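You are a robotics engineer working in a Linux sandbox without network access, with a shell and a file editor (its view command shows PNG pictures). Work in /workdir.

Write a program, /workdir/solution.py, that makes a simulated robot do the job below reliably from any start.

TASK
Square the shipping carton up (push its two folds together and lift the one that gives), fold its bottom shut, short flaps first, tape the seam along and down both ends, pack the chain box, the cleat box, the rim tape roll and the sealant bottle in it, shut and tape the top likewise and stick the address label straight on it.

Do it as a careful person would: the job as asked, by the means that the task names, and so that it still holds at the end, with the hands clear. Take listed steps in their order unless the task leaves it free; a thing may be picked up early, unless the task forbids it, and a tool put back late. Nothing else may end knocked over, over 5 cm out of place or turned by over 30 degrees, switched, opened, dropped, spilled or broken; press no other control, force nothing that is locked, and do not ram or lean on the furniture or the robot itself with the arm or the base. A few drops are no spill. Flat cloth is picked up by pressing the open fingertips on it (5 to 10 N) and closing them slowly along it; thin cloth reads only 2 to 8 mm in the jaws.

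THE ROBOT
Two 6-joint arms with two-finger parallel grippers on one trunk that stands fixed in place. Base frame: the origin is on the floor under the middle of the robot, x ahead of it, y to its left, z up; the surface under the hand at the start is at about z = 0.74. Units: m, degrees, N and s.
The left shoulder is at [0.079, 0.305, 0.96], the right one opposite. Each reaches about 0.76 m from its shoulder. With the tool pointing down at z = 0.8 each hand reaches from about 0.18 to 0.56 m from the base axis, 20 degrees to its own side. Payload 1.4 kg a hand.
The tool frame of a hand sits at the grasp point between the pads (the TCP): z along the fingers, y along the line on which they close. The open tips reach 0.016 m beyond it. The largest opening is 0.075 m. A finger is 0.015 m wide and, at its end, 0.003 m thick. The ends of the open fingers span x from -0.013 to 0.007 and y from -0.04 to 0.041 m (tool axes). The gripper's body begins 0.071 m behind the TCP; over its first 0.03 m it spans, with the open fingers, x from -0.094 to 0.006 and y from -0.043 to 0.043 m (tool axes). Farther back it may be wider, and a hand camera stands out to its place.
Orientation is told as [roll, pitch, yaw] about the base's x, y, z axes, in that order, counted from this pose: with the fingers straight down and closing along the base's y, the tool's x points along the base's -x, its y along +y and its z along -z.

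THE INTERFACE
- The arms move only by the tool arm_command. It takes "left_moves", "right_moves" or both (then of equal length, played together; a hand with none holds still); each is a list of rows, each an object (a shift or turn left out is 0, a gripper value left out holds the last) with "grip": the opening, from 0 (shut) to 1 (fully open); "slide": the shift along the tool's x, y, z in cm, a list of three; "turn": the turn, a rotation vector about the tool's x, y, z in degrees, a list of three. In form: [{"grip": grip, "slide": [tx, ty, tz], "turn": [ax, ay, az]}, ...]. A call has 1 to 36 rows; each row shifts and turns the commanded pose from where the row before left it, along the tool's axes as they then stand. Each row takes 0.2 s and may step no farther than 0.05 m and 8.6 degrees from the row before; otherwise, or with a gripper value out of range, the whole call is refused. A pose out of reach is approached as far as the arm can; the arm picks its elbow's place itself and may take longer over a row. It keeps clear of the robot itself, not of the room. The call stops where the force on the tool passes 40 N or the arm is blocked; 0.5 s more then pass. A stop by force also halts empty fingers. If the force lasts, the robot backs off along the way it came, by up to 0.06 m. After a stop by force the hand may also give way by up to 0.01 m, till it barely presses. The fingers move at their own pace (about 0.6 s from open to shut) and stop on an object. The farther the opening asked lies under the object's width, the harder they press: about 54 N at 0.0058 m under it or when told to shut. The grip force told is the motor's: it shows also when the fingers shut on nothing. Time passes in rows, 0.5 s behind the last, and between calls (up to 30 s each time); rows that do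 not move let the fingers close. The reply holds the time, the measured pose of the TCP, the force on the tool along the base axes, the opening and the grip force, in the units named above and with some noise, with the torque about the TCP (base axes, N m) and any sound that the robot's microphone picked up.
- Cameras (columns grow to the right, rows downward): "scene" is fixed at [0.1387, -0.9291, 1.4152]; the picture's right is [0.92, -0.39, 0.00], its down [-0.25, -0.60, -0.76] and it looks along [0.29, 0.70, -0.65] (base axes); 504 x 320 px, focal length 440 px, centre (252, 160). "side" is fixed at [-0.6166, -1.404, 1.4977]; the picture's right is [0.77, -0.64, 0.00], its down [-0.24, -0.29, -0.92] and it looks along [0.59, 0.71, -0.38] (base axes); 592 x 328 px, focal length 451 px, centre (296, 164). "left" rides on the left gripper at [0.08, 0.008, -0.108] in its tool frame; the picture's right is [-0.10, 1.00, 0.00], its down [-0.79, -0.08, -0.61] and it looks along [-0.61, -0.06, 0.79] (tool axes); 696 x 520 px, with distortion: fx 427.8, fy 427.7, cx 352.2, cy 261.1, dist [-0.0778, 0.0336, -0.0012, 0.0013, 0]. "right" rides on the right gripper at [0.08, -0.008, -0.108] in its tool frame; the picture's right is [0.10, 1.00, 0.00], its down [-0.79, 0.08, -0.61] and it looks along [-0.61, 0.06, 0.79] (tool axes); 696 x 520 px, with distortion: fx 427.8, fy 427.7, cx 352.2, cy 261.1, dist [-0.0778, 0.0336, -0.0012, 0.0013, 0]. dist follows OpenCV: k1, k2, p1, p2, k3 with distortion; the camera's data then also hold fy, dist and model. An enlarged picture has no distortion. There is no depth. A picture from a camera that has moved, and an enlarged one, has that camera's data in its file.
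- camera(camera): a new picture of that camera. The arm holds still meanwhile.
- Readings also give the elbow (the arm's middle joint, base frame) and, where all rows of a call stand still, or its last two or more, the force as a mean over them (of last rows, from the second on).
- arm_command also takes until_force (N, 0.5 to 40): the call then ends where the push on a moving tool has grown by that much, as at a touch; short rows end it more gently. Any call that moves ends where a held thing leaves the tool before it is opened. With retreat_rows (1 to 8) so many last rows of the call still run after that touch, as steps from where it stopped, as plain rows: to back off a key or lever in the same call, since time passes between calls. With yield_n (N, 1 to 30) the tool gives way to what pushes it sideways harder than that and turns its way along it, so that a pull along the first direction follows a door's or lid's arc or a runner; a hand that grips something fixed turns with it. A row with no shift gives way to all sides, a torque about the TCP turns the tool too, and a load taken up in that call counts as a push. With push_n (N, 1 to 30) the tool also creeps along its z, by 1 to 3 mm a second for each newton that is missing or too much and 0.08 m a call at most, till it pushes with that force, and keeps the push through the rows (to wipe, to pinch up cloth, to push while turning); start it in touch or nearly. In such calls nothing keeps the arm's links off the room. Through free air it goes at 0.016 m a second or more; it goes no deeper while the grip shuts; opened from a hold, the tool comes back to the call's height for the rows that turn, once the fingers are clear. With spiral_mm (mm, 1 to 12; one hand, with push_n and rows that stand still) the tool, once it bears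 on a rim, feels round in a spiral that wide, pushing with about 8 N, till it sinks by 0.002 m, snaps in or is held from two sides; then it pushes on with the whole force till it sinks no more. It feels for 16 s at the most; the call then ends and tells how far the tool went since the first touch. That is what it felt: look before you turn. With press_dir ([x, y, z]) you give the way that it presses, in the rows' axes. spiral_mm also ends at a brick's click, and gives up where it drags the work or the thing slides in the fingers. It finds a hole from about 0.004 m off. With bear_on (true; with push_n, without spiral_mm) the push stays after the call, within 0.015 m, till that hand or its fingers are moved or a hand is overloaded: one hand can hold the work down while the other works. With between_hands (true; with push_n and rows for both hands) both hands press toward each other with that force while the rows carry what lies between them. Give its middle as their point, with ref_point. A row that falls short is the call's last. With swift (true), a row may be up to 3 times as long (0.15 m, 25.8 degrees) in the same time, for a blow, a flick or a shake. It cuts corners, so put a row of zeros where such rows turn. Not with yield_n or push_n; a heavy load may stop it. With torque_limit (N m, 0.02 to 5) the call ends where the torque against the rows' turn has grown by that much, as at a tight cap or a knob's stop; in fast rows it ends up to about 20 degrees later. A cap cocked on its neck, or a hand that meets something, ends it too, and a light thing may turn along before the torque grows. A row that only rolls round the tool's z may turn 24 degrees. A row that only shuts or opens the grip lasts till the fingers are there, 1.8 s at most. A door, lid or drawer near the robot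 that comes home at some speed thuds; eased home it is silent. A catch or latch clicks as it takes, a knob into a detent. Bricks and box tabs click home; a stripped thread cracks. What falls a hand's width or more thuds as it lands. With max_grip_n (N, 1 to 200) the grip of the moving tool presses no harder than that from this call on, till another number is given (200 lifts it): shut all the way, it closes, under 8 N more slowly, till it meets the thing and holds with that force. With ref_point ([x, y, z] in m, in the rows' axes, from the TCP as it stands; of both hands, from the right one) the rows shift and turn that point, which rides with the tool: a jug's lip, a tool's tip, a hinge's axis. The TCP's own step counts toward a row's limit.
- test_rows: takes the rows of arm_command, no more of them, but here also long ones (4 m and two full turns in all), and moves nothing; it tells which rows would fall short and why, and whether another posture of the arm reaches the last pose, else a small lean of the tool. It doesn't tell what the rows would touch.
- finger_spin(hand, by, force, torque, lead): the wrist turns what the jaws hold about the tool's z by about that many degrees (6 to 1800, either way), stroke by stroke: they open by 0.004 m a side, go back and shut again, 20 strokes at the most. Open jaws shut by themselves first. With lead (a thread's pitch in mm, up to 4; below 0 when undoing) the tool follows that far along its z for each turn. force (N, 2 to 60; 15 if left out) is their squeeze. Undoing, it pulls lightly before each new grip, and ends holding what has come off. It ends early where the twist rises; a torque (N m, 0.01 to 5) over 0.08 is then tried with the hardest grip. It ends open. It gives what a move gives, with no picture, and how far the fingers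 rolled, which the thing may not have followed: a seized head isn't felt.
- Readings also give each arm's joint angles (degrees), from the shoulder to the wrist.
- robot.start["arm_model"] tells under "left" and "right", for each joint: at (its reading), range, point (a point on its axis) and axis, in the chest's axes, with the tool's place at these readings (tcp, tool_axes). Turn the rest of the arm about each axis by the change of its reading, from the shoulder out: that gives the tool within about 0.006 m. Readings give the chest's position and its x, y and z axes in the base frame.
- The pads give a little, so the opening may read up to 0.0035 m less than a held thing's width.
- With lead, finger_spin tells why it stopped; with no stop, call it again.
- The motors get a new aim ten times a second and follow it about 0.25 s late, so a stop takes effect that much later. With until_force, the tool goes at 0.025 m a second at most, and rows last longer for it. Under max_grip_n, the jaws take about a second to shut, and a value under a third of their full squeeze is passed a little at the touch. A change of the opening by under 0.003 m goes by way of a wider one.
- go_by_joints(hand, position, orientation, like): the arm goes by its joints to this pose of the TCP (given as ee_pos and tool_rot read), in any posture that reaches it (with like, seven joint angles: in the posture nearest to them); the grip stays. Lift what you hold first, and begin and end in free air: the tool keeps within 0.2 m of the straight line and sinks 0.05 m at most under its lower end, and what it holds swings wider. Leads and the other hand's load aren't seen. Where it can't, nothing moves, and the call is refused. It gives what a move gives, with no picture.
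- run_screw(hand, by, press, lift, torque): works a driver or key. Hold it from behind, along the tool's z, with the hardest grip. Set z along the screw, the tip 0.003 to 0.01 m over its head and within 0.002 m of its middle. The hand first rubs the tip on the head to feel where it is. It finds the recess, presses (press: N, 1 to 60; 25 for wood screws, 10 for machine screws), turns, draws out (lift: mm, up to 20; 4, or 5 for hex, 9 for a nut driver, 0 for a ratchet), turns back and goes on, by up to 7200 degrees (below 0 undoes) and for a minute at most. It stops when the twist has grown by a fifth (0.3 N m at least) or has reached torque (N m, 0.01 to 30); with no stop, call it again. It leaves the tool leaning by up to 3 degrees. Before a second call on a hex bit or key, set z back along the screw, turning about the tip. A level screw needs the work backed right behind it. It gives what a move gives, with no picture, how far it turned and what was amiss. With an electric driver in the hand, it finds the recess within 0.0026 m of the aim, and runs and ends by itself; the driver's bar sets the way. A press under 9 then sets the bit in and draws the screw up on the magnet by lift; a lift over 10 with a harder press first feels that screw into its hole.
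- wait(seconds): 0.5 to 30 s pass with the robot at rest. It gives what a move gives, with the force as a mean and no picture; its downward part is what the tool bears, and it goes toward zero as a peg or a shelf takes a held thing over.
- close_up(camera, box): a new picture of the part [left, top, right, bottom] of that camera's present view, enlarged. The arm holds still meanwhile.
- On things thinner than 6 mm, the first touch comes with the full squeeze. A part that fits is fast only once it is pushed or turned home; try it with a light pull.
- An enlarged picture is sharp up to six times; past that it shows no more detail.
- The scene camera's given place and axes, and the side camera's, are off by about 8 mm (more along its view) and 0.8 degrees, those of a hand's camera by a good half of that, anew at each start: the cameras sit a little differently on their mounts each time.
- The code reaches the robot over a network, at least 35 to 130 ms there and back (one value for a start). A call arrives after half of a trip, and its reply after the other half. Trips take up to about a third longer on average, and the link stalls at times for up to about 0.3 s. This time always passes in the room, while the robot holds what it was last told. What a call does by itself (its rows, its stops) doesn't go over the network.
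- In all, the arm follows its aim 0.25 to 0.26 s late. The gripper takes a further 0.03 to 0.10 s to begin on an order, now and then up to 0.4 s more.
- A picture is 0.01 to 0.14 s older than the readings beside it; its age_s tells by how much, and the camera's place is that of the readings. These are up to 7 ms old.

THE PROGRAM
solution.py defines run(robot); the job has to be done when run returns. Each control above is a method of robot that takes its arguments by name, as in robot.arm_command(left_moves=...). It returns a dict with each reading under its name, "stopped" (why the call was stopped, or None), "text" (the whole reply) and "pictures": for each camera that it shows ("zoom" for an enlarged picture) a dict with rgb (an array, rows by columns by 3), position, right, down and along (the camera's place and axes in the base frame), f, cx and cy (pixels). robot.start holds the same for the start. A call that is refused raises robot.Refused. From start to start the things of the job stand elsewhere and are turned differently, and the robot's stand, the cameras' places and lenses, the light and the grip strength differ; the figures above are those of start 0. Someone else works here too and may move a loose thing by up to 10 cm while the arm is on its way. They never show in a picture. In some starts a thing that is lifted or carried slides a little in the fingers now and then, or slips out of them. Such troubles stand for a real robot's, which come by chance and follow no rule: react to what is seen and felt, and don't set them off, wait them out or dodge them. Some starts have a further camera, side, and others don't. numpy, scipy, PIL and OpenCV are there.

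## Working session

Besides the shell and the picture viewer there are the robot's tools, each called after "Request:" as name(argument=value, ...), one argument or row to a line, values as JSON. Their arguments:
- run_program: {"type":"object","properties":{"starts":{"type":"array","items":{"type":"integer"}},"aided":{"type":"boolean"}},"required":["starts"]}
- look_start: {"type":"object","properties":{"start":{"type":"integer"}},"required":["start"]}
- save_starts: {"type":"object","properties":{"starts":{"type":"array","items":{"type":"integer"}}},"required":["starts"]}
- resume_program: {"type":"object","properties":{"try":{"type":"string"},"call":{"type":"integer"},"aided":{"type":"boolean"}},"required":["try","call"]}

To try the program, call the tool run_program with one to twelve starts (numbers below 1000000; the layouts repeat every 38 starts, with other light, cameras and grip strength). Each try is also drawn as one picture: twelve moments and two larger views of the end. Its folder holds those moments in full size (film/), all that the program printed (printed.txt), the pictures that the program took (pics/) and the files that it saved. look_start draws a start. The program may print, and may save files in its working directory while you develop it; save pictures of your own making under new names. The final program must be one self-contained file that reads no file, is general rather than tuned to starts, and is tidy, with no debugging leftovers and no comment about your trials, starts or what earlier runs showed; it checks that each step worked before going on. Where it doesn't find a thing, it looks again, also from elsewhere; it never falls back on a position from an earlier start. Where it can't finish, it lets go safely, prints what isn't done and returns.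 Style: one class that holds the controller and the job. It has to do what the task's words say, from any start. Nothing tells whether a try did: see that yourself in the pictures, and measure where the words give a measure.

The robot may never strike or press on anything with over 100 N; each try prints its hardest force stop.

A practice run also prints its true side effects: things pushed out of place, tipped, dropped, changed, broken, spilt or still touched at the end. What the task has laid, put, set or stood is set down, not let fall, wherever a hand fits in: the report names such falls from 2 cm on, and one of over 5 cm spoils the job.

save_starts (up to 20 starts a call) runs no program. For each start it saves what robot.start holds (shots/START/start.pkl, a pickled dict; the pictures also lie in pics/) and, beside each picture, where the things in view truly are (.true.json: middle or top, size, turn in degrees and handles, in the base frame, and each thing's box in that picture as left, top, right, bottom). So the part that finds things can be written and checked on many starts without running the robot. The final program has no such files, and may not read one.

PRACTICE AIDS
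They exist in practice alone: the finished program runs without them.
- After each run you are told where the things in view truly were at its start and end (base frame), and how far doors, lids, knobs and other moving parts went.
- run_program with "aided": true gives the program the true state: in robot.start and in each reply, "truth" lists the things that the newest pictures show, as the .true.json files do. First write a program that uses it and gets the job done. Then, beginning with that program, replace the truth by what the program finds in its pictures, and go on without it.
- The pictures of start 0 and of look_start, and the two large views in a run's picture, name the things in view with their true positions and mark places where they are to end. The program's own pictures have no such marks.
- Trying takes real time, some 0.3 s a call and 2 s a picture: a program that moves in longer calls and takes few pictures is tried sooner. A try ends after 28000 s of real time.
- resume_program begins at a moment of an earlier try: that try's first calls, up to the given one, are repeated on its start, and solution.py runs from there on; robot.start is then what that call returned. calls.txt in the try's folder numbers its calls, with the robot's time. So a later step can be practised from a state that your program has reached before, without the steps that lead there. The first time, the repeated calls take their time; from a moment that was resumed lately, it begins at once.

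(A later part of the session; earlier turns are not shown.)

Request:
run_program(
  starts=[94,95,119,103,105,97,100,101,102,104,106,108],
  aided=true,
)

```text
start 94: the program ran to its end; ended at 2196 s after 1016 calls; force stops 0; side effects: none; picture: runs/078_start94/film.png
truly, at the start (base frame, m): shipping carton middle [0.514, -0.25, 0.742], turned -113.0 degrees; chain box middle [0.389, 0.118, 0.754], turned 9.0 degrees; shipping carton inside top [0.471, -0.232, 0.818], turned -113.0 degrees; cleat box middle [0.509, 0.073, 0.753], turned 49.0 degrees; rim tape roll middle [0.553, -0.048, 0.753], turned -70.0 degrees; sealant bottle middle [0.343, -0.044, 0.777], turned -87.0 degrees; address label middle [0.648, 0.07, 0.815], turned -96.0 degrees; shipping carton front bottom flap middle [0.43, -0.214, 0.742], turned to 0.0 degrees (shut 90.0, open 0.0); shipping carton left bottom flap middle [0.445, -0.188, 0.748], turned to 0.0 degrees (shut 90.0, open 0.0); shipping carton back bottom flap middle [0.37, -0.352, 0.751], turned to 0.0 degrees (shut 90.0, open 0.0); shipping carton right bottom flap middle [0.362, -0.381, 0.744], turned to -0.0 degrees (shut 90.0, open 0.0); pad pin middle [0.465, 0.298, 0.766], turned 14.0 degrees; shipping carton left wall middle [0.526, -0.223, 0.748], turned to 2.0 degrees (shut 90.0, open 0.0); shipping carton back wall middle [0.454, -0.388, 0.751], turned to 178.0 degrees (shut 90.0, open 0.0); shipping carton right wall middle [0.442, -0.416, 0.744], turned to 2.0 degrees (shut 90.0, open 0.0); transport wedge middle [0.535, 0.294, 0.779], turned -90.0 degrees
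truly, at the end (base frame, m): shipping carton middle [0.467, -0.106, 0.795], turned -47.0 degrees; chain box middle [0.453, -0.182, 0.761], turned -44.0 degrees; shipping carton inside top [0.411, -0.159, 0.748], turned -47.0 degrees; cleat box middle [0.386, -0.108, 0.76], turned 117.0 degrees; rim tape roll middle [0.425, -0.156, 0.788], turned 156.0 degrees; sealant bottle middle [0.384, -0.201, 0.78], turned -173.0 degrees; address label middle [0.442, -0.136, 0.85], turned -137.0 degrees
truly, parts that move: shipping carton front bottom flap turns from 90 (shut) to 0 (open) degrees: 0 at the start, -1.9 to 90.4 on the way, 90 at the end; shipping carton left bottom flap turns from 90 (shut) to 0 (open) degrees: 0 at the start, 0 to 153.8 on the way, 89.7 at the end; shipping carton back bottom flap turns from 90 (shut) to 0 (open) degrees: 0 at the start, -22.7 to 90.4 on the way, 90 at the end; shipping carton right bottom flap turns from 90 (shut) to 0 (open) degrees: -0 at the start, -0 to 153.7 on the way, 89.7 at the end; shipping carton left wall turns from 90 (shut) to 0 (open) degrees: 2 at the start, 2 to 100.8 on the way, 87.7 at the end; shipping carton back wall turns from 90 (shut) to 0 (open) degrees: 178 at the start, 45 to 178 on the way, 92.3 at the end; shipping carton right wall turns from 90 (shut) to 0 (open) degrees: 2 at the start, 2 to 135 on the way, 87.7 at the end; shipping carton left top flap turns from 90 (shut) to 0 (open) degrees: 0 at the start, 0 to 153.7 on the way, 92.6 at the end

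start 95: the program ran to its end; ended at 2126 s after 943 calls; force stops 0; side effects: none; picture: runs/078_start95/film.png
truly, at the start (base frame, m): shipping carton middle [0.499, -0.289, 0.742], turned -107.0 degrees; chain box middle [0.523, 0.035, 0.754], turned 71.0 degrees; shipping carton inside top [0.454, -0.275, 0.818], turned -107.0 degrees; cleat box middle [0.376, 0.085, 0.753], turned 51.0 degrees; rim tape roll middle [0.374, -0.067, 0.753], turned 24.0 degrees; sealant bottle middle [0.499, -0.065, 0.777], turned 111.0 degrees; address label middle [0.658, 0.0, 0.815], turned -94.0 degrees; shipping carton left bottom flap middle [0.424, -0.235, 0.748], turned to 0.0 degrees (shut 90.0, open 0.0); shipping carton front bottom flap middle [0.411, -0.263, 0.742], turned to 0.0 degrees (shut 90.0, open 0.0); pad pin middle [0.465, 0.248, 0.766], turned 14.0 degrees; shipping carton back bottom flap middle [0.369, -0.406, 0.751], turned to 0.0 degrees (shut 90.0, open 0.0); pad board middle [0.5, 0.515, 0.752], turned -90.0 degrees; shipping carton left wall middle [0.507, -0.26, 0.748], turned to 2.0 degrees (shut 90.0, open 0.0); pin board middle [0.5, 0.245, 0.754], turned -90.0 degrees; shipping carton back wall middle [0.456, -0.432, 0.751], turned to 178.0 degrees (shut 90.0, open 0.0); shipping carton right wall middle [0.447, -0.462, 0.744], turned to 2.0 degrees (shut 90.0, open 0.0)
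truly, at the end (base frame, m): shipping carton middle [0.46, -0.103, 0.795], turned -46.0 degrees; chain box middle [0.447, -0.176, 0.761], turned 137.0 degrees; shipping carton inside top [0.405, -0.156, 0.748], turned -46.0 degrees; cleat box middle [0.378, -0.105, 0.76], turned 119.0 degrees; rim tape roll middle [0.419, -0.154, 0.788], turned 71.0 degrees; sealant bottle middle [0.381, -0.199, 0.78], turned -111.0 degrees; address label middle [0.433, -0.137, 0.85], turned -137.0 degrees
truly, parts that move: shipping carton left bottom flap turns from 90 (shut) to 0 (open) degrees: 0 at the start, 0 to 153.4 on the way, 89.7 at the end; shipping carton front bottom flap turns from 90 (shut) to 0 (open) degrees: 0 at the start, -2.7 to 90.4 on the way, 90 at the end; shipping carton back bottom flap turns from 90 (shut) to 0 (open) degrees: 0 at the start, -22.4 to 90.4 on the way, 90 at the end; shipping carton left wall turns from 90 (shut) to 0 (open) degrees: 2 at the start, 2 to 135 on the way, 87.4 at the end; shipping carton back wall turns from 90 (shut) to 0 (open) degrees: 178 at the start, 45 to 178 on the way, 92.6 at the end; shipping carton right wall turns from 90 (shut) to 0 (open) degrees: 2 at the start, 2 to 135 on the way, 87.4 at the end; shipping carton left top flap turns from 90 (shut) to 0 (open) degrees: 0 at the start, 0 to 154.5 on the way, 93.3 at the end; shipping carton front top flap turns from 90 (shut) to 0 (open) degrees: 0 at the start, -21.8 to 90.4 on the way, 90.4 at the end

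start 119: the program ran to its end; ended at 1875 s after 884 calls; force stops 0; side effects: cleat box was let fall 2 cm into its place; picture: runs/078_start119/film.png
truly, at the start (base frame, m): shipping carton middle [0.394, -0.13, 0.742], turned -114.0 degrees; chain box middle [0.323, 0.235, 0.754], turned -5.0 degrees; shipping carton inside top [0.351, -0.11, 0.818], turned -114.0 degrees; cleat box middle [0.383, 0.074, 0.753], turned -21.0 degrees; rim tape roll middle [0.506, 0.028, 0.753], turned -94.0 degrees; sealant bottle middle [0.287, 0.109, 0.777], turned 4.0 degrees; address label middle [0.524, 0.183, 0.815], turned -114.0 degrees; shipping carton left bottom flap middle [0.326, -0.066, 0.748], turned to 0.0 degrees (shut 90.0, open 0.0); shipping carton front bottom flap middle [0.311, -0.092, 0.742], turned to 0.0 degrees (shut 90.0, open 0.0); shipping carton left wall middle [0.406, -0.102, 0.748], turned to 2.0 degrees (shut 90.0, open 0.0); shipping carton back bottom flap middle [0.25, -0.229, 0.751], turned to 0.0 degrees (shut 90.0, open 0.0); shipping carton back wall middle [0.333, -0.266, 0.751], turned to 178.0 degrees (shut 90.0, open 0.0); shipping carton right bottom flap middle [0.241, -0.258, 0.744], turned to -0.0 degrees (shut 90.0, open 0.0); shipping carton left top flap middle [0.486, -0.138, 0.748], turned to 0.0 degrees (shut 90.0, open 0.0); shipping carton right wall middle [0.321, -0.294, 0.744], turned to 2.0 degrees (shut 90.0, open 0.0); shipping carton front top flap middle [0.477, -0.167, 0.742], turned to 0.0 degrees (shut 90.0, open 0.0)
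truly, at the end (base frame, m): shipping carton middle [0.458, -0.102, 0.795], turned -45.0 degrees; chain box middle [0.444, -0.176, 0.761], turned 137.0 degrees; shipping carton inside top [0.404, -0.156, 0.748], turned -45.0 degrees; cleat box middle [0.374, -0.107, 0.76], turned 121.0 degrees; rim tape roll middle [0.412, -0.153, 0.788], turned 25.0 degrees; sealant bottle middle [0.376, -0.202, 0.78], turned 148.0 degrees; address label middle [0.432, -0.134, 0.85], turned -136.0 degrees; pad pin middle [0.365, 0.398, 0.766], turned 14.0 degrees; pad board middle [0.4, 0.665, 0.752], turned -90.0 degrees; red tape gun middle [0.416, -0.527, 0.769], turned 16.0 degrees
truly, parts that move: shipping carton left bottom flap turns from 90 (shut) to 0 (open) degrees: 0 at the start, 0 to 154.6 on the way, 89.7 at the end; shipping carton front bottom flap turns from 90 (shut) to 0 (open) degrees: 0 at the start, -2.7 to 90.4 on the way, 90 at the end; shipping carton left wall turns from 90 (shut) to 0 (open) degrees: 2 at the start, 2 to 135 on the way, 87.4 at the end; shipping carton back bottom flap turns from 90 (shut) to 0 (open) degrees: 0 at the start, -21.2 to 90.4 on the way, 90 at the end; shipping carton back wall turns from 90 (shut) to 0 (open) degrees: 178 at the start, 45 to 178 on the way, 92.6 at the end; shipping carton right bottom flap turns from 90 (shut) to 0 (open) degrees: -0 at the start, -0 to 153.9 on the way, 89.7 at the end; shipping carton left top flap turns from 90 (shut) to 0 (open) degrees: 0 at the start, 0 to 154.3 on the way, 93.3 at the end; shipping carton right wall turns from 90 (shut) to 0 (open) degrees: 2 at the start, 2 to 135 on the way, 87.4 at the end

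start 103: the program ran to its end; ended at 2135 s after 1023 calls; force stops 0; side effects: rim tape roll was let fall 2 cm into its place; picture: runs/078_start103/film.png
truly, at the start (base frame, m): shipping carton middle [0.481, -0.263, 0.742], turned -92.0 degrees; chain box middle [0.405, 0.226, 0.754], turned 106.0 degrees; shipping carton inside top [0.434, -0.262, 0.818], turned -92.0 degrees; cleat box middle [0.575, -0.045, 0.753], turned 148.0 degrees; rim tape roll middle [0.465, 0.083, 0.753], turned -171.0 degrees; sealant bottle middle [0.472, -0.006, 0.777], turned -39.0 degrees; address label middle [0.722, 0.013, 0.815], turned -83.0 degrees; shipping carton left bottom flap middle [0.394, -0.231, 0.748], turned to 0.0 degrees (shut 90.0, open 0.0); shipping carton front bottom flap middle [0.389, -0.261, 0.742], turned to 0.0 degrees (shut 90.0, open 0.0); shipping carton left wall middle [0.482, -0.233, 0.748], turned to 2.0 degrees (shut 90.0, open 0.0); shipping carton back bottom flap middle [0.385, -0.41, 0.751], turned to 0.0 degrees (shut 90.0, open 0.0); shipping carton right bottom flap middle [0.388, -0.441, 0.744], turned to -0.0 degrees (shut 90.0, open 0.0); shipping carton back wall middle [0.476, -0.413, 0.751], turned to 178.0 degrees (shut 90.0, open 0.0); shipping carton left top flap middle [0.569, -0.236, 0.748], turned to 0.0 degrees (shut 90.0, open 0.0); pad pin middle [0.515, 0.298, 0.766], turned 14.0 degrees; shipping carton front top flap middle [0.572, -0.266, 0.742], turned to 0.0 degrees (shut 90.0, open 0.0)
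truly, at the end (base frame, m): shipping carton middle [0.471, -0.098, 0.795], turned -46.0 degrees; chain box middle [0.459, -0.178, 0.761], turned -45.0 degrees; shipping carton inside top [0.415, -0.151, 0.748], turned -46.0 degrees; cleat box middle [0.391, -0.09, 0.76], turned 119.0 degrees; rim tape roll middle [0.429, -0.147, 0.788], turned 99.0 degrees; sealant bottle middle [0.391, -0.195, 0.78], turned 13.0 degrees; address label middle [0.445, -0.127, 0.85], turned -137.0 degrees
truly, parts that move: shipping carton left bottom flap turns from 90 (shut) to 0 (open) degrees: 0 at the start, 0 to 153.9 on the way, 89.7 at the end; shipping carton front bottom flap turns from 90 (shut) to 0 (open) degrees: 0 at the start, -3.6 to 90.4 on the way, 90 at the end; shipping carton left wall turns from 90 (shut) to 0 (open) degrees: 2 at the start, 2 to 135 on the way, 87.4 at the end; shipping carton back bottom flap turns from 90 (shut) to 0 (open) degrees: 0 at the start, -26.5 to 90.4 on the way, 90 at the end; shipping carton right bottom flap turns from 90 (shut) to 0 (open) degrees: -0 at the start, -0 to 152.7 on the way, 89.7 at the end; shipping carton back wall turns from 90 (shut) to 0 (open) degrees: 178 at the start, 45 to 178 on the way, 92.6 at the end; shipping carton left top flap turns from 90 (shut) to 0 (open) degrees: 0 at the start, -1.5 to 156 on the way, 94.1 at the end; shipping carton front top flap turns from 90 (shut) to 0 (open) degrees: 0 at the start, -21.6 to 90.4 on the way, 90.4 at the end

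start 105: the program ran to its end; ended at 1906 s after 895 calls; force stops 0; side effects: cleat box was let fall 2 cm into its place; picture: runs/078_start105/film.png
truly, at the start (base frame, m): shipping carton middle [0.492, -0.177, 0.742], turned -74.0 degrees; chain box middle [0.492, 0.205, 0.754], turned 108.0 degrees; shipping carton inside top [0.447, -0.19, 0.818], turned -74.0 degrees; cleat box middle [0.515, 0.052, 0.753], turned -18.0 degrees; rim tape roll middle [0.652, -0.03, 0.753], turned -148.0 degrees; sealant bottle middle [0.466, -0.021, 0.777], turned 73.0 degrees; address label middle [0.705, 0.096, 0.815], turned -58.0 degrees; shipping carton left bottom flap middle [0.4, -0.172, 0.748], turned to 0.0 degrees (shut 90.0, open 0.0); shipping carton front bottom flap middle [0.405, -0.202, 0.742], turned to 0.0 degrees (shut 90.0, open 0.0); shipping carton left wall middle [0.484, -0.148, 0.748], turned to 2.0 degrees (shut 90.0, open 0.0); shipping carton back bottom flap middle [0.446, -0.346, 0.751], turned to 0.0 degrees (shut 90.0, open 0.0); pad pin middle [0.515, 0.348, 0.766], turned 14.0 degrees; shipping carton right bottom flap middle [0.459, -0.374, 0.744], turned to -0.0 degrees (shut 90.0, open 0.0); shipping carton back wall middle [0.534, -0.321, 0.751], turned to 178.0 degrees (shut 90.0, open 0.0); pin board middle [0.55, 0.345, 0.754], turned -90.0 degrees; transport wedge middle [0.585, 0.344, 0.779], turned -90.0 degrees
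truly, at the end (base frame, m): shipping carton middle [0.463, -0.097, 0.795], turned -47.0 degrees; chain box middle [0.45, -0.172, 0.761], turned 138.0 degrees; shipping carton inside top [0.408, -0.149, 0.748], turned -47.0 degrees; cleat box middle [0.379, -0.101, 0.76], turned -63.0 degrees; rim tape roll middle [0.415, -0.142, 0.788], turned -28.0 degrees; sealant bottle middle [0.381, -0.194, 0.78], turned 67.0 degrees; address label middle [0.439, -0.134, 0.85], turned -138.0 degrees
truly, parts that move: shipping carton left bottom flap turns from 90 (shut) to 0 (open) degrees: 0 at the start, 0 to 155.4 on the way, 89.7 at the end; shipping carton front bottom flap turns from 90 (shut) to 0 (open) degrees: 0 at the start, -4.3 to 90.4 on the way, 90 at the end; shipping carton left wall turns from 90 (shut) to 0 (open) degrees: 2 at the start, 2 to 135 on the way, 87.4 at the end; shipping carton back bottom flap turns from 90 (shut) to 0 (open) degrees: 0 at the start, -18.1 to 90.4 on the way, 90 at the end; shipping carton right bottom flap turns from 90 (shut) to 0 (open) degrees: -0 at the start, -0 to 153.4 on the way, 89.7 at the end; shipping carton back wall turns from 90 (shut) to 0 (open) degrees: 178 at the start, 45 to 178 on the way, 92.6 at the end; shipping carton left top flap turns from 90 (shut) to 0 (open) degrees: 0 at the start, 0 to 155.5 on the way, 93.7 at the end; shipping carton front top flap turns from 90 (shut) to 0 (open) degrees: 0 at the start, -22.6 to 90.4 on the way, 90.4 at the end

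start 97: the program ran to its end; ended at 1900 s after 851 calls; force stops 0; side effects: none; picture: runs/078_start97/film.png
truly, at the start (base frame, m): shipping carton middle [0.44, -0.218, 0.742], turned -89.0 degrees; chain box middle [0.341, 0.147, 0.754], turned -88.0 degrees; shipping carton inside top [0.392, -0.219, 0.818], turned -89.0 degrees; cleat box middle [0.515, 0.175, 0.753], turned -90.0 degrees; rim tape roll middle [0.509, -0.014, 0.753], turned -170.0 degrees; sealant bottle middle [0.45, 0.174, 0.777], turned 164.0 degrees; address label middle [0.59, 0.06, 0.815], turned -90.0 degrees; shipping carton left bottom flap middle [0.352, -0.189, 0.748], turned to 0.0 degrees (shut 90.0, open 0.0); shipping carton front bottom flap middle [0.348, -0.219, 0.742], turned to 0.0 degrees (shut 90.0, open 0.0); shipping carton left wall middle [0.439, -0.188, 0.748], turned to 2.0 degrees (shut 90.0, open 0.0); shipping carton back bottom flap middle [0.35, -0.369, 0.751], turned to 0.0 degrees (shut 90.0, open 0.0); shipping carton right bottom flap middle [0.354, -0.399, 0.744], turned to -0.0 degrees (shut 90.0, open 0.0); shipping carton back wall middle [0.441, -0.368, 0.751], turned to 178.0 degrees (shut 90.0, open 0.0); shipping carton right wall middle [0.441, -0.399, 0.744], turned to 2.0 degrees (shut 90.0, open 0.0); shipping carton left top flap middle [0.527, -0.187, 0.748], turned to 0.0 degrees (shut 90.0, open 0.0); shipping carton front top flap middle [0.531, -0.218, 0.742], turned to 0.0 degrees (shut 90.0, open 0.0)
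truly, at the end (base frame, m): shipping carton middle [0.461, -0.098, 0.795], turned -45.0 degrees; chain box middle [0.448, -0.174, 0.761], turned 138.0 degrees; shipping carton inside top [0.406, -0.152, 0.748], turned -45.0 degrees; cleat box middle [0.376, -0.104, 0.76], turned -59.0 degrees; rim tape roll middle [0.411, -0.144, 0.788], turned 58.0 degrees; sealant bottle middle [0.378, -0.198, 0.78], turned 70.0 degrees; address label middle [0.435, -0.132, 0.85], turned -136.0 degrees
truly, parts that move: shipping carton left bottom flap turns from 90 (shut) to 0 (open) degrees: 0 at the start, 0 to 155.1 on the way, 89.7 at the end; shipping carton front bottom flap turns from 90 (shut) to 0 (open) degrees: 0 at the start, 0 to 90.4 on the way, 90 at the end; shipping carton left wall turns from 90 (shut) to 0 (open) degrees: 2 at the start, 2 to 135 on the way, 87.6 at the end; shipping carton back bottom flap turns from 90 (shut) to 0 (open) degrees: 0 at the start, -28.7 to 90.4 on the way, 90 at the end; shipping carton right bottom flap turns from 90 (shut) to 0 (open) degrees: -0 at the start, -0 to 153.4 on the way, 89.7 at the end; shipping carton back wall turns from 90 (shut) to 0 (open) degrees: 178 at the start, 45 to 178 on the way, 92.4 at the end; shipping carton right wall turns from 90 (shut) to 0 (open) degrees: 2 at the start, 2 to 135 on the way, 87.6 at the end; shipping carton left top flap turns from 90 (shut) to 0 (open) degrees: 0 at the start, 0 to 154.4 on the way, 93.2 at the end

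start 100: the program ran to its end; ended at 1275 s after 569 calls; force stops 0; side effects: none; picture: runs/078_start100/film.png
truly, at the start (base frame, m): shipping carton middle [0.426, -0.169, 0.742], turned -96.0 degrees; chain box middle [0.337, 0.177, 0.754], turned 16.0 degrees; shipping carton inside top [0.379, -0.163, 0.818], turned -96.0 degrees; cleat box middle [0.427, 0.009, 0.753], turned 27.0 degrees; rim tape roll middle [0.33, 0.013, 0.753], turned 147.0 degrees; sealant bottle middle [0.274, -0.069, 0.777], turned 41.0 degrees; address label middle [0.526, 0.061, 0.815], turned -95.0 degrees; shipping carton left bottom flap middle [0.342, -0.129, 0.748], turned to 0.0 degrees (shut 90.0, open 0.0); shipping carton front bottom flap middle [0.335, -0.158, 0.742], turned to 0.0 degrees (shut 90.0, open 0.0); pad pin middle [0.415, 0.298, 0.766], turned 14.0 degrees; shipping carton back bottom flap middle [0.318, -0.307, 0.751], turned to 0.0 degrees (shut 90.0, open 0.0); label feeder middle [0.552, 0.058, 0.777], turned -95.0 degrees; shipping carton left wall middle [0.429, -0.139, 0.748], turned to 2.0 degrees (shut 90.0, open 0.0); transport wedge middle [0.485, 0.294, 0.779], turned -90.0 degrees; shipping carton right bottom flap middle [0.319, -0.338, 0.744], turned to -0.0 degrees (shut 90.0, open 0.0); pin board middle [0.45, 0.295, 0.754], turned -90.0 degrees
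truly, at the end (base frame, m): shipping carton middle [0.471, -0.102, 0.795], turned -47.0 degrees; chain box middle [0.366, 0.122, 0.754], turned -61.0 degrees; shipping carton inside top [0.414, -0.155, 0.748], turned -47.0 degrees; cleat box middle [0.565, 0.199, 0.753], turned -90.0 degrees; rim tape roll middle [0.286, 0.06, 0.753], turned 162.0 degrees; sealant bottle middle [0.467, 0.179, 0.777], turned 87.0 degrees; address label middle [0.526, 0.061, 0.815], turned -95.0 degrees
truly, parts that move: shipping carton left bottom flap turns from 90 (shut) to 0 (open) degrees: 0 at the start, 0 to 154.8 on the way, 90.4 at the end; shipping carton front bottom flap turns from 90 (shut) to 0 (open) degrees: 0 at the start, -0.6 to 90.4 on the way, 90.2 at the end; shipping carton back bottom flap turns from 90 (shut) to 0 (open) degrees: 0 at the start, -23.2 to 90.4 on the way, 90.2 at the end; shipping carton left wall turns from 90 (shut) to 0 (open) degrees: 2 at the start, 2 to 135 on the way, 87.5 at the end; shipping carton right bottom flap turns from 90 (shut) to 0 (open) degrees: -0 at the start, -0 to 153.1 on the way, 89.9 at the end; shipping carton back wall turns from 90 (shut) to 0 (open) degrees: 178 at the start, 45 to 178 on the way, 92.5 at the end; shipping carton right wall turns from 90 (shut) to 0 (open) degrees: 2 at the start, 2 to 135 on the way, 87.5 at the end; shipping carton left top flap turns from 90 (shut) to 0 (open) degrees: 0 at the start, 0 to 0 on the way, 0 at the end

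start 101: the program ran to its end; ended at 2845 s after 1359 calls; force stops 0; side effects: rim tape roll was let fall 2 cm into its place; picture: runs/078_start101/film.png
truly, at the start (base frame, m): shipping carton middle [0.438, -0.292, 0.742], turned -86.0 degrees; chain box middle [0.364, 0.118, 0.754], turned 121.0 degrees; shipping carton inside top [0.391, -0.295, 0.818], turned -86.0 degrees; cleat box middle [0.442, -0.01, 0.753], turned -150.0 degrees; rim tape roll middle [0.552, -0.071, 0.753], turned 179.0 degrees; sealant bottle middle [0.354, -0.026, 0.777], turned -98.0 degrees; address label middle [0.548, 0.072, 0.815], turned -82.0 degrees; shipping carton left bottom flap middle [0.349, -0.267, 0.748], turned to 0.0 degrees (shut 90.0, open 0.0); shipping carton front bottom flap middle [0.347, -0.298, 0.742], turned to 0.0 degrees (shut 90.0, open 0.0); shipping carton left wall middle [0.436, -0.262, 0.748], turned to 2.0 degrees (shut 90.0, open 0.0); shipping carton back bottom flap middle [0.356, -0.447, 0.751], turned to 0.0 degrees (shut 90.0, open 0.0); shipping carton right bottom flap middle [0.362, -0.477, 0.744], turned to -0.0 degrees (shut 90.0, open 0.0); shipping carton back wall middle [0.447, -0.442, 0.751], turned to 178.0 degrees (shut 90.0, open 0.0); pad pin middle [0.465, 0.248, 0.766], turned 14.0 degrees; shipping carton left top flap middle [0.523, -0.257, 0.748], turned to 0.0 degrees (shut 90.0, open 0.0); pad board middle [0.5, 0.515, 0.752], turned -90.0 degrees
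truly, at the end (base frame, m): shipping carton middle [0.463, -0.102, 0.795], turned -45.0 degrees; chain box middle [0.453, -0.179, 0.761], turned 137.0 degrees; shipping carton inside top [0.409, -0.156, 0.748], turned -45.0 degrees; cleat box middle [0.38, -0.102, 0.76], turned -60.0 degrees; rim tape roll middle [0.42, -0.153, 0.788], turned -147.0 degrees; sealant bottle middle [0.386, -0.198, 0.78], turned -149.0 degrees; address label middle [0.548, 0.072, 0.815], turned -82.0 degrees; red tape gun middle [0.506, -0.68, 0.769], turned 14.0 degrees
truly, parts that move: shipping carton left bottom flap turns from 90 (shut) to 0 (open) degrees: 0 at the start, 0 to 153.3 on the way, 89.7 at the end; shipping carton front bottom flap turns from 90 (shut) to 0 (open) degrees: 0 at the start, 0 to 90.4 on the way, 90 at the end; shipping carton left wall turns from 90 (shut) to 0 (open) degrees: 2 at the start, 2 to 135 on the way, 87.8 at the end; shipping carton back bottom flap turns from 90 (shut) to 0 (open) degrees: 0 at the start, -33.1 to 90.5 on the way, 90 at the end; shipping carton right bottom flap turns from 90 (shut) to 0 (open) degrees: -0 at the start, -0 to 153.3 on the way, 89.7 at the end; shipping carton back wall turns from 90 (shut) to 0 (open) degrees: 178 at the start, 45 to 178 on the way, 92.2 at the end; shipping carton left top flap turns from 90 (shut) to 0 (open) degrees: 0 at the start, 0 to 154.7 on the way, 93.1 at the end; shipping carton front top flap turns from 90 (shut) to 0 (open) degrees: 0 at the start, -22.7 to 90.4 on the way, 90.3 at the end

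start 102: the program ran to its end; ended at 2336 s after 1080 calls; force stops 0; side effects: none; picture: runs/078_start102/film.png
truly, at the start (base frame, m): shipping carton middle [0.515, -0.065, 0.742], turned -90.0 degrees; chain box middle [0.406, 0.345, 0.754], turned 3.0 degrees; shipping carton inside top [0.468, -0.065, 0.818], turned -90.0 degrees; cleat box middle [0.517, 0.324, 0.753], turned 51.0 degrees; rim tape roll middle [0.619, 0.074, 0.753], turned 144.0 degrees; sealant bottle middle [0.324, 0.076, 0.777], turned -36.0 degrees; address label middle [0.59, 0.21, 0.815], turned -90.0 degrees; shipping carton front bottom flap middle [0.424, -0.065, 0.742], turned to 0.0 degrees (shut 90.0, open 0.0); shipping carton left bottom flap middle [0.428, -0.035, 0.748], turned to 0.0 degrees (shut 90.0, open 0.0); shipping carton back bottom flap middle [0.424, -0.215, 0.751], turned to 0.0 degrees (shut 90.0, open 0.0); shipping carton right bottom flap middle [0.428, -0.245, 0.744], turned to -0.0 degrees (shut 90.0, open 0.0); shipping carton left wall middle [0.515, -0.035, 0.748], turned to 2.0 degrees (shut 90.0, open 0.0); shipping carton back wall middle [0.515, -0.215, 0.751], turned to 178.0 degrees (shut 90.0, open 0.0); shipping carton right wall middle [0.515, -0.245, 0.744], turned to 2.0 degrees (shut 90.0, open 0.0); pad pin middle [0.465, 0.448, 0.766], turned 14.0 degrees; label feeder middle [0.616, 0.21, 0.777], turned -90.0 degrees
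truly, at the end (base frame, m): shipping carton middle [0.46, -0.102, 0.795], turned -47.0 degrees; chain box middle [0.448, -0.174, 0.761], turned -44.0 degrees; shipping carton inside top [0.404, -0.154, 0.748], turned -47.0 degrees; cleat box middle [0.38, -0.102, 0.76], turned -61.0 degrees; rim tape roll middle [0.417, -0.151, 0.788], turned -6.0 degrees; sealant bottle middle [0.379, -0.195, 0.78], turned 41.0 degrees; address label middle [0.435, -0.136, 0.85], turned -136.0 degrees
truly, parts that move: shipping carton front bottom flap turns from 90 (shut) to 0 (open) degrees: 0 at the start, -3.6 to 90.4 on the way, 90 at the end; shipping carton left bottom flap turns from 90 (shut) to 0 (open) degrees: 0 at the start, 0 to 154.5 on the way, 89.7 at the end; shipping carton back bottom flap turns from 90 (shut) to 0 (open) degrees: 0 at the start, -22.5 to 90.4 on the way, 90 at the end; shipping carton right bottom flap turns from 90 (shut) to 0 (open) degrees: -0 at the start, -0 to 154.4 on the way, 89.7 at the end; shipping carton left wall turns from 90 (shut) to 0 (open) degrees: 2 at the start, 2 to 101.9 on the way, 87.9 at the end; shipping carton back wall turns from 90 (shut) to 0 (open) degrees: 178 at the start, 45 to 178 on the way, 92.1 at the end; shipping carton right wall turns from 90 (shut) to 0 (open) degrees: 2 at the start, 2 to 135 on the way, 87.9 at the end; shipping carton left top flap turns from 90 (shut) to 0 (open) degrees: 0 at the start, 0 to 156.1 on the way, 94.3 at the end

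start 104: the program ran to its end; ended at 2109 s after 948 calls; force stops 0; side effects: none; picture: runs/078_start104/film.png
truly, at the start (base frame, m): shipping carton middle [0.545, -0.236, 0.742], turned -89.0 degrees; chain box middle [0.402, 0.056, 0.754], turned 172.0 degrees; shipping carton inside top [0.498, -0.237, 0.818], turned -89.0 degrees; cleat box middle [0.419, -0.091, 0.753], turned 130.0 degrees; rim tape roll middle [0.575, -0.066, 0.753], turned 72.0 degrees; sealant bottle middle [0.36, -0.168, 0.777], turned 173.0 degrees; address label middle [0.525, 0.09, 0.815], turned -78.0 degrees; shipping carton left bottom flap middle [0.457, -0.207, 0.748], turned to 0.0 degrees (shut 90.0, open 0.0); shipping carton front bottom flap middle [0.453, -0.237, 0.742], turned to 0.0 degrees (shut 90.0, open 0.0); pad pin middle [0.465, 0.299, 0.766], turned 14.0 degrees; shipping carton back bottom flap middle [0.455, -0.387, 0.751], turned to 0.0 degrees (shut 90.0, open 0.0); shipping carton right bottom flap middle [0.459, -0.417, 0.744], turned to -0.0 degrees (shut 90.0, open 0.0); transport wedge middle [0.535, 0.294, 0.779], turned -90.0 degrees; pin board middle [0.5, 0.295, 0.754], turned -90.0 degrees; shipping carton left wall middle [0.544, -0.206, 0.748], turned to 2.0 degrees (shut 90.0, open 0.0); pad board middle [0.5, 0.565, 0.752], turned -90.0 degrees
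truly, at the end (base frame, m): shipping carton middle [0.471, -0.092, 0.795], turned -46.0 degrees; chain box middle [0.462, -0.167, 0.761], turned 137.0 degrees; shipping carton inside top [0.415, -0.146, 0.748], turned -46.0 degrees; cleat box middle [0.393, -0.094, 0.76], turned -60.0 degrees; rim tape roll middle [0.43, -0.141, 0.788], turned 58.0 degrees; sealant bottle middle [0.392, -0.187, 0.78], turned 137.0 degrees; address label middle [0.447, -0.125, 0.85], turned -136.0 degrees
truly, parts that move: shipping carton left bottom flap turns from 90 (shut) to 0 (open) degrees: 0 at the start, 0 to 154.5 on the way, 89.7 at the end; shipping carton front bottom flap turns from 90 (shut) to 0 (open) degrees: 0 at the start, 0 to 90.4 on the way, 90 at the end; shipping carton back bottom flap turns from 90 (shut) to 0 (open) degrees: 0 at the start, -19.6 to 90.4 on the way, 90 at the end; shipping carton right bottom flap turns from 90 (shut) to 0 (open) degrees: -0 at the start, -0 to 153.5 on the way, 89.7 at the end; shipping carton left wall turns from 90 (shut) to 0 (open) degrees: 2 at the start, 2 to 104.3 on the way, 87.4 at the end; shipping carton back wall turns from 90 (shut) to 0 (open) degrees: 178 at the start, 45 to 178 on the way, 92.6 at the end; shipping carton right wall turns from 90 (shut) to 0 (open) degrees: 2 at the start, 2 to 135 on the way, 87.4 at the end; shipping carton left top flap turns from 90 (shut) to 0 (open) degrees: 0 at the start, 0 to 155.8 on the way, 93.7 at the end

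start 106: the program ran to its end; ended at 1552 s after 773 calls; force stops 0; side effects: cleat box was let fall 2 cm into its place; picture: runs/078_start106/film.png
truly, at the start (base frame, m): shipping carton middle [0.425, -0.241, 0.742], turned -84.0 degrees; chain box middle [0.462, 0.154, 0.754], turned -14.0 degrees; shipping carton inside top [0.379, -0.245, 0.818], turned -84.0 degrees; cleat box middle [0.366, -0.028, 0.753], turned 39.0 degrees; rim tape roll middle [0.493, -0.028, 0.753], turned -33.0 degrees; sealant bottle middle [0.517, 0.239, 0.777], turned -24.0 degrees; address label middle [0.625, 0.093, 0.815], turned -106.0 degrees; shipping carton left bottom flap middle [0.335, -0.219, 0.748], turned to 0.0 degrees (shut 90.0, open 0.0); shipping carton front bottom flap middle [0.335, -0.25, 0.742], turned to 0.0 degrees (shut 90.0, open 0.0); shipping carton left wall middle [0.422, -0.211, 0.748], turned to 2.0 degrees (shut 90.0, open 0.0); shipping carton back bottom flap middle [0.349, -0.399, 0.751], turned to 0.0 degrees (shut 90.0, open 0.0); shipping carton back wall middle [0.44, -0.39, 0.751], turned to 178.0 degrees (shut 90.0, open 0.0); pad pin middle [0.465, 0.348, 0.766], turned 14.0 degrees; shipping carton left top flap middle [0.509, -0.202, 0.748], turned to 0.0 degrees (shut 90.0, open 0.0); shipping carton right bottom flap middle [0.356, -0.429, 0.744], turned to -0.0 degrees (shut 90.0, open 0.0); shipping carton front top flap middle [0.516, -0.232, 0.742], turned to 0.0 degrees (shut 90.0, open 0.0)
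truly, at the end (base frame, m): shipping carton middle [0.465, -0.105, 0.795], turned -47.0 degrees; chain box middle [0.455, -0.181, 0.761], turned 134.0 degrees; shipping carton inside top [0.409, -0.157, 0.748], turned -47.0 degrees; cleat box middle [0.384, -0.104, 0.76], turned 119.0 degrees; rim tape roll middle [0.424, -0.154, 0.789], turned 174.0 degrees; sealant bottle middle [0.461, 0.11, 0.758], turned -58.0 degrees; address label middle [0.625, 0.093, 0.815], turned -106.0 degrees
truly, parts that move: shipping carton left bottom flap turns from 90 (shut) to 0 (open) degrees: 0 at the start, 0 to 153.8 on the way, 90 at the end; shipping carton front bottom flap turns from 90 (shut) to 0 (open) degrees: 0 at the start, 0 to 90.4 on the way, 90.3 at the end; shipping carton left wall turns from 90 (shut) to 0 (open) degrees: 2 at the start, 2 to 135 on the way, 87.4 at the end; shipping carton back bottom flap turns from 90 (shut) to 0 (open) degrees: 0 at the start, -22.1 to 90.4 on the way, 90.2 at the end; shipping carton back wall turns from 90 (shut) to 0 (open) degrees: 178 at the start, 45 to 178 on the way, 92.6 at the end; shipping carton left top flap turns from 90 (shut) to 0 (open) degrees: 0 at the start, 0 to 0 on the way, 0 at the end; shipping carton right bottom flap turns from 90 (shut) to 0 (open) degrees: -0 at the start, -0 to 153.8 on the way, 89.9 at the end; shipping carton front top flap turns from 90 (shut) to 0 (open) degrees: 0 at the start, -21.9 to 10.4 on the way, 1.2 at the end

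start 108: the program ran to its end; ended at 2384 s after 1082 calls; force stops 0; side effects: none; picture: runs/078_start108/film.png
truly, at the start (base frame, m): shipping carton middle [0.455, -0.196, 0.742], turned -72.0 degrees; chain box middle [0.564, 0.005, 0.754], turned 5.0 degrees; shipping carton inside top [0.411, -0.21, 0.818], turned -72.0 degrees; cleat box middle [0.455, 0.059, 0.753], turned 5.0 degrees; rim tape roll middle [0.414, -0.024, 0.753], turned 7.0 degrees; sealant bottle middle [0.377, 0.201, 0.777], turned -14.0 degrees; address label middle [0.564, 0.171, 0.815], turned -74.0 degrees; shipping carton left bottom flap middle [0.363, -0.193, 0.748], turned to 0.0 degrees (shut 90.0, open 0.0); shipping carton front bottom flap middle [0.368, -0.223, 0.742], turned to 0.0 degrees (shut 90.0, open 0.0); shipping carton left wall middle [0.446, -0.167, 0.748], turned to 2.0 degrees (shut 90.0, open 0.0); pad pin middle [0.465, 0.348, 0.766], turned 14.0 degrees; transport wedge middle [0.535, 0.344, 0.779], turned -90.0 degrees; pin board middle [0.5, 0.345, 0.754], turned -90.0 degrees; shipping carton back bottom flap middle [0.413, -0.366, 0.751], turned to 0.0 degrees (shut 90.0, open 0.0); shipping carton left top flap middle [0.53, -0.14, 0.748], turned to 0.0 degrees (shut 90.0, open 0.0); shipping carton front top flap middle [0.543, -0.168, 0.742], turned to 0.0 degrees (shut 90.0, open 0.0)
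truly, at the end (base frame, m): shipping carton middle [0.446, -0.108, 0.795], turned -41.0 degrees; chain box middle [0.441, -0.183, 0.761], turned -39.0 degrees; shipping carton inside top [0.396, -0.166, 0.748], turned -41.0 degrees; cleat box middle [0.369, -0.115, 0.76], turned -59.0 degrees; rim tape roll middle [0.407, -0.159, 0.788], turned -61.0 degrees; sealant bottle middle [0.376, -0.209, 0.78], turned 42.0 degrees; address label middle [0.428, -0.144, 0.85], turned -132.0 degrees
truly, parts that move: shipping carton left bottom flap turns from 90 (shut) to 0 (open) degrees: 0 at the start, 0 to 154.9 on the way, 89.7 at the end; shipping carton front bottom flap turns from 90 (shut) to 0 (open) degrees: 0 at the start, 0 to 90.4 on the way, 90 at the end; shipping carton left wall turns from 90 (shut) to 0 (open) degrees: 2 at the start, 2 to 135 on the way, 87.4 at the end; shipping carton back bottom flap turns from 90 (shut) to 0 (open) degrees: 0 at the start, -24.5 to 90.4 on the way, 90 at the end; shipping carton left top flap turns from 90 (shut) to 0 (open) degrees: 0 at the start, 0 to 155.1 on the way, 93.6 at the end; shipping carton front top flap turns from 90 (shut) to 0 (open) degrees: 0 at the start, -21.7 to 90.4 on the way, 90.4 at the end; shipping carton back wall turns from 90 (shut) to 0 (open) degrees: 178 at the start, 45 to 178 on the way, 92.6 at the end; shipping carton right bottom flap turns from 90 (shut) to 0 (open) degrees: -0 at the start, -0 to 153.2 on the way, 89.7 at the end
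```

```bash
cd /workdir; for s in 94 95 119 103 105 97 100 101 102 104 106 108; do echo "-- $s"; grep -h 'Trying\|Error\|LET_GO\|Not done\|gave\|  tape' runs/078_start$s/log.txt | cut -c1-170; done; python3 tmp/sq.py 078 | cut -c1-150
```

```text
-- 94
   tape ##############..
   tape ##############..
Trying to stick the label on: the label is not on the carton
Trying to stick the label on: the label is not on the carton
-- 95
   tape ############..##
Trying to pack the cleat box: the cleat box is not in the jaws as it should be
Trying to pack the sealant bottle: the arms stopped: stopped in row 1 (right hand): the held thing left the tool; the commanded pose is now the measured one
   tape ############....
-- 119
   tape ##############..
Trying to pack the chain box: the arms stopped: stopped in row 6 (right hand): the held thing left the tool; the commanded pose is now the measured one
   tape ################
-- 103
   tape ############..##
Trying to tape the top: the arms stopped: stopped in row 36 (right hand): the arm was blocked; the commanded pose is now the measured one
   tape ############....
-- 105
   tape ############....
   tape ##############..
-- 97
   tape ################
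   tape ##############..
-- 100
   tape ##############..
Trying to pack the chain box: the chain box is not in the jaws as it should be
Trying to pack the chain box: the chain box is not in the jaws as it should be
Trying to pack the chain box: the chain box is not in the jaws as it should be
Trying to pack the chain box: the chain box is not in the jaws as it should be
gave up
-- 101
Trying to make room: the arms stopped: stopped in row 1 (left hand): the held thing left the tool; the commanded pose is now the measured one
   tape ################
Trying to pack the cleat box: the arms stopped: stopped in row 11 (right hand): the held thing left the tool; the commanded pose is now the measured one
Trying to pack the sealant bottle: the sealant bottle is not to be found
Trying to pack the sealant bottle: the sealant bottle is not to be found
Trying to tape the top: the tape has torn
Trying to tape the top: the tape does not follow round the corner
Trying to tape the top: the tape does not follow round the corner
Trying to tape the top: the tape does not follow round the corner
gave up
-- 102
Trying to tape the bottom: the tape gun does not sit in the hand as it should
Trying to tape the bottom: the arms stopped: the jaws are empty
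   tape ################
Trying to pack the cleat box: the cleat box is not where it was
Trying to tape the top: the arms stopped: stopped in row 36 (right hand): the arm was blocked; the commanded pose is now the measured one
   tape ################
-- 104
Trying to tape the bottom: the arms stopped: stopped in row 36 (right hand): the arm was blocked; the commanded pose is now the measured one
   tape ############..##
   tape ##############..
-- 106
   tape ############..##
Trying to pack the sealant bottle: the arms stopped: stopped in row 11 (right hand): the held thing left the tool; the commanded pose is now the measured one
Trying to pack the sealant bottle: the sealant bottle does not get into the carton
Trying to pack the sealant bottle: the sealant bottle does not get into the carton
Trying to pack the sealant bottle: the sealant bottle does not get into the carton
gave up
-- 108
   tape ############...#
Trying to pack the cleat box: the cleat box is not where it was
Trying to pack the cleat box: the cleat box is not in the jaws as it should be
Trying to tape the top: the arms stopped: stopped in row 22 (left hand): the arm was blocked (hand on something outside); the commanded pose is now the measured one
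   tape ############..##
078 100 w 8 dz 0 0 0 0 0 0 0 -1 -1 0 -1 lz 0 D 371 372 364 363 355 354 354 354 354 356 355 F 17
078 101 w 7 dz 0 0 0 0 -1 0 -1 0 0 0 0 lz 0 D 369 369 365 364 355 354 354 354 356 358 357 F 18
078 102 w 8 dz 0 0 0 0 0 0 0 0 0 0 0 lz 1 D 374 373 371 364 358 357 357 357 357 359 358 F 18
078 103 w 8 dz -1 0 0 0 0 0 -1 -1 -1 -1 -1 -2 -3 lz 0 D 372 368 368 363 360 360 356 356 355 355 355 357 357 F 18
078 104 w 11 dz -1 -1 -1 -1 0 0 -1 -2 -3 -5 -5 lz 1 D 370 370 368 361 356 354 353 353 352 355 354 F 18
078 105 w 8 dz 0 0 1 0 1 0 0 1 1 3 2 lz -1 D 373 372 372 366 359 359 359 359 360 362 362 F 17
078 106 w 8 dz 0 0 0 -1 0 0 0 -1 -1 -1 -2 -2 lz -1 D 372 372 368 367 361 358 355 355 355 355 355 355 F 18
078 108 w 8 dz 0 0 0 0 1 0 0 0 1 1 2 1 lz -1 D 374 374 370 367 366 360 358 357 357 357 361 360 F 17
078 119 w 9 dz 0 0 0 0 -1 0 -1 -1 -1 -1 -1 lz 2 D 366 366 361 356 356 356 356 357 357 359 360 F 17
078 94 w 8 dz 0 0 0 0 1 0 0 0 0 0 0 0 lz 3 D 372 372 368 367 359 354 353 352 353 353 354 354 F 17
078 95 w 10 dz 1 0 0 0 0 0 0 0 0 0 lz 3 D 370 368 366 361 360 359 359 360 361 360 F 18
078 97 w 7 dz 0 -1 0 0 0 0 0 0 0 0 1 1 lz 0 D 376 371 371 368 368 360 359 359 359 360 361 362 F 17
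```

```bash
cd /workdir && awk '/== 8 /,0' runs/078_start100/log.txt | cut -c1-170 | head -24; awk '/== 8 /,0' runs/078_start100/trace.txt | grep -B12 -m1 TROUBLE | cut -c1-170
```

```text
== 8 pack the chain box [call 441, t 970, real 924, cpu 84]
   [446] found chain box 3v 0.95/215 u0.3 [324 178 754] 16  err [-1 -2 0] 0.2
   take left chain box [324, 178, 754] open 68 worth 6.0
   put left chain box [355, 120, 755]
   [465] found chain box 3v 0.94/170 u0.3 [355 121 753] -60  err [-1 -1 -1] 0.2
   take right chain box [355, 121, 758] open 68 worth 4.1
   !! TROUBLE ['pack:1520', 'take:680']
   [477] at |l [50 579 979] e[0 -1 -1] a0 F[0 0 1] w75 |r [360 124 772] e[2 3 14] a1 F[0 1 -6]
        bB=90 fB=90 lB=90 fT=1 lT=0 lW=88 ([471, -102, 795], -47.0, 90)
Trying to pack the chain box: the chain box is not in the jaws as it should be
   [489] found carton 4v 0.96/439 u0.3 [406 -155 741] 133 [-2 0 1 0 2 1] err [0 -1 -1] 0.1
   [494] found chain box 3v 0.95/175 u0.3 [355 120 753] -60  err [-1 -1 -1] 0.0
   take right chain box [355, 120, 758] open 68 worth 4.3
   !! TROUBLE ['pack:1520', 'take:680']
   [505] at |l [51 579 978] e[1 -1 -2] a0 F[0 0 1] w75 |r [359 128 773] e[2 5 15] a2 F[-1 3 -7]
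        fB=90 lB=90 fT=1 lT=0 lW=88 ([471, -102, 795], -47.0, 90)
Trying to pack the chain box: the chain box is not in the jaws as it should be
   [518] found carton 4v 0.95/533 u0.3 [405 -156 741] 133 [-3 -2 0 -1 1 0] err [-1 -1 -1] 0.5
   [524] found chain box 3v 0.93/169 u0.4 [355 122 753] -60  err [-1 -1 -1] 0.2
   take right chain box [355, 122, 758] open 68 worth 4.3
   !! TROUBLE ['pack:1520', 'take:680']
   [535] at |l [49 580 979] e[-1 0 -1] a1 F[0 0 1] w75 |r [360 131 773] e[3 7 16] a2 F[-1 3 -7]
        fB=90 lB=90 fT=1 lT=0 lW=88 ([471, -102, 795], -47.0, 90)
Trying to pack the chain box: the chain box is not in the jaws as it should be
   [457] put:700 |l [354 120 770] e[-1 0 0] a0 F[0 0 -1] w50
   [458] put:701 |l [354 120 755] e[-1 0 0] a0 F[0 0 -1] w50
   [459] put:703 |l [355 120 756] e[0 0 1] a0 F[0 0 -1] w59
   [460] put:704 |l [353 121 813] e[-2 1 -2] a0 F[0 0 1] w59
   [465] found chain box 3v 0.94/170 u0.3 [355 121 753] -60  err [-1 -1 -1] 0.2
   take right chain box [355, 121, 758] open 68 worth 4.1
   [470] take:666 |r [357 123 815] e[2 3 8] a0 F[0 1 -1] w68
   [472] take:670 |r [361 124 785] e[2 3 6] a1 F[0 0 -1] w68
   [473] take:671 |r [361 125 784] e[2 4 6] a1 F[0 0 -2] w68
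   [474] take:671 |r [361 124 783] e[2 3 4] a1 F[0 0 -2] w68
   [475] take:671 |r [361 124 783] e[3 3 4] a1 F[-1 0 -3] w68
   [476] take:672 |r [363 124 784] e[4 4 26] a2 F[-1 3 -7] w68
   !! TROUBLE ['pack:1520', 'take:680']
```

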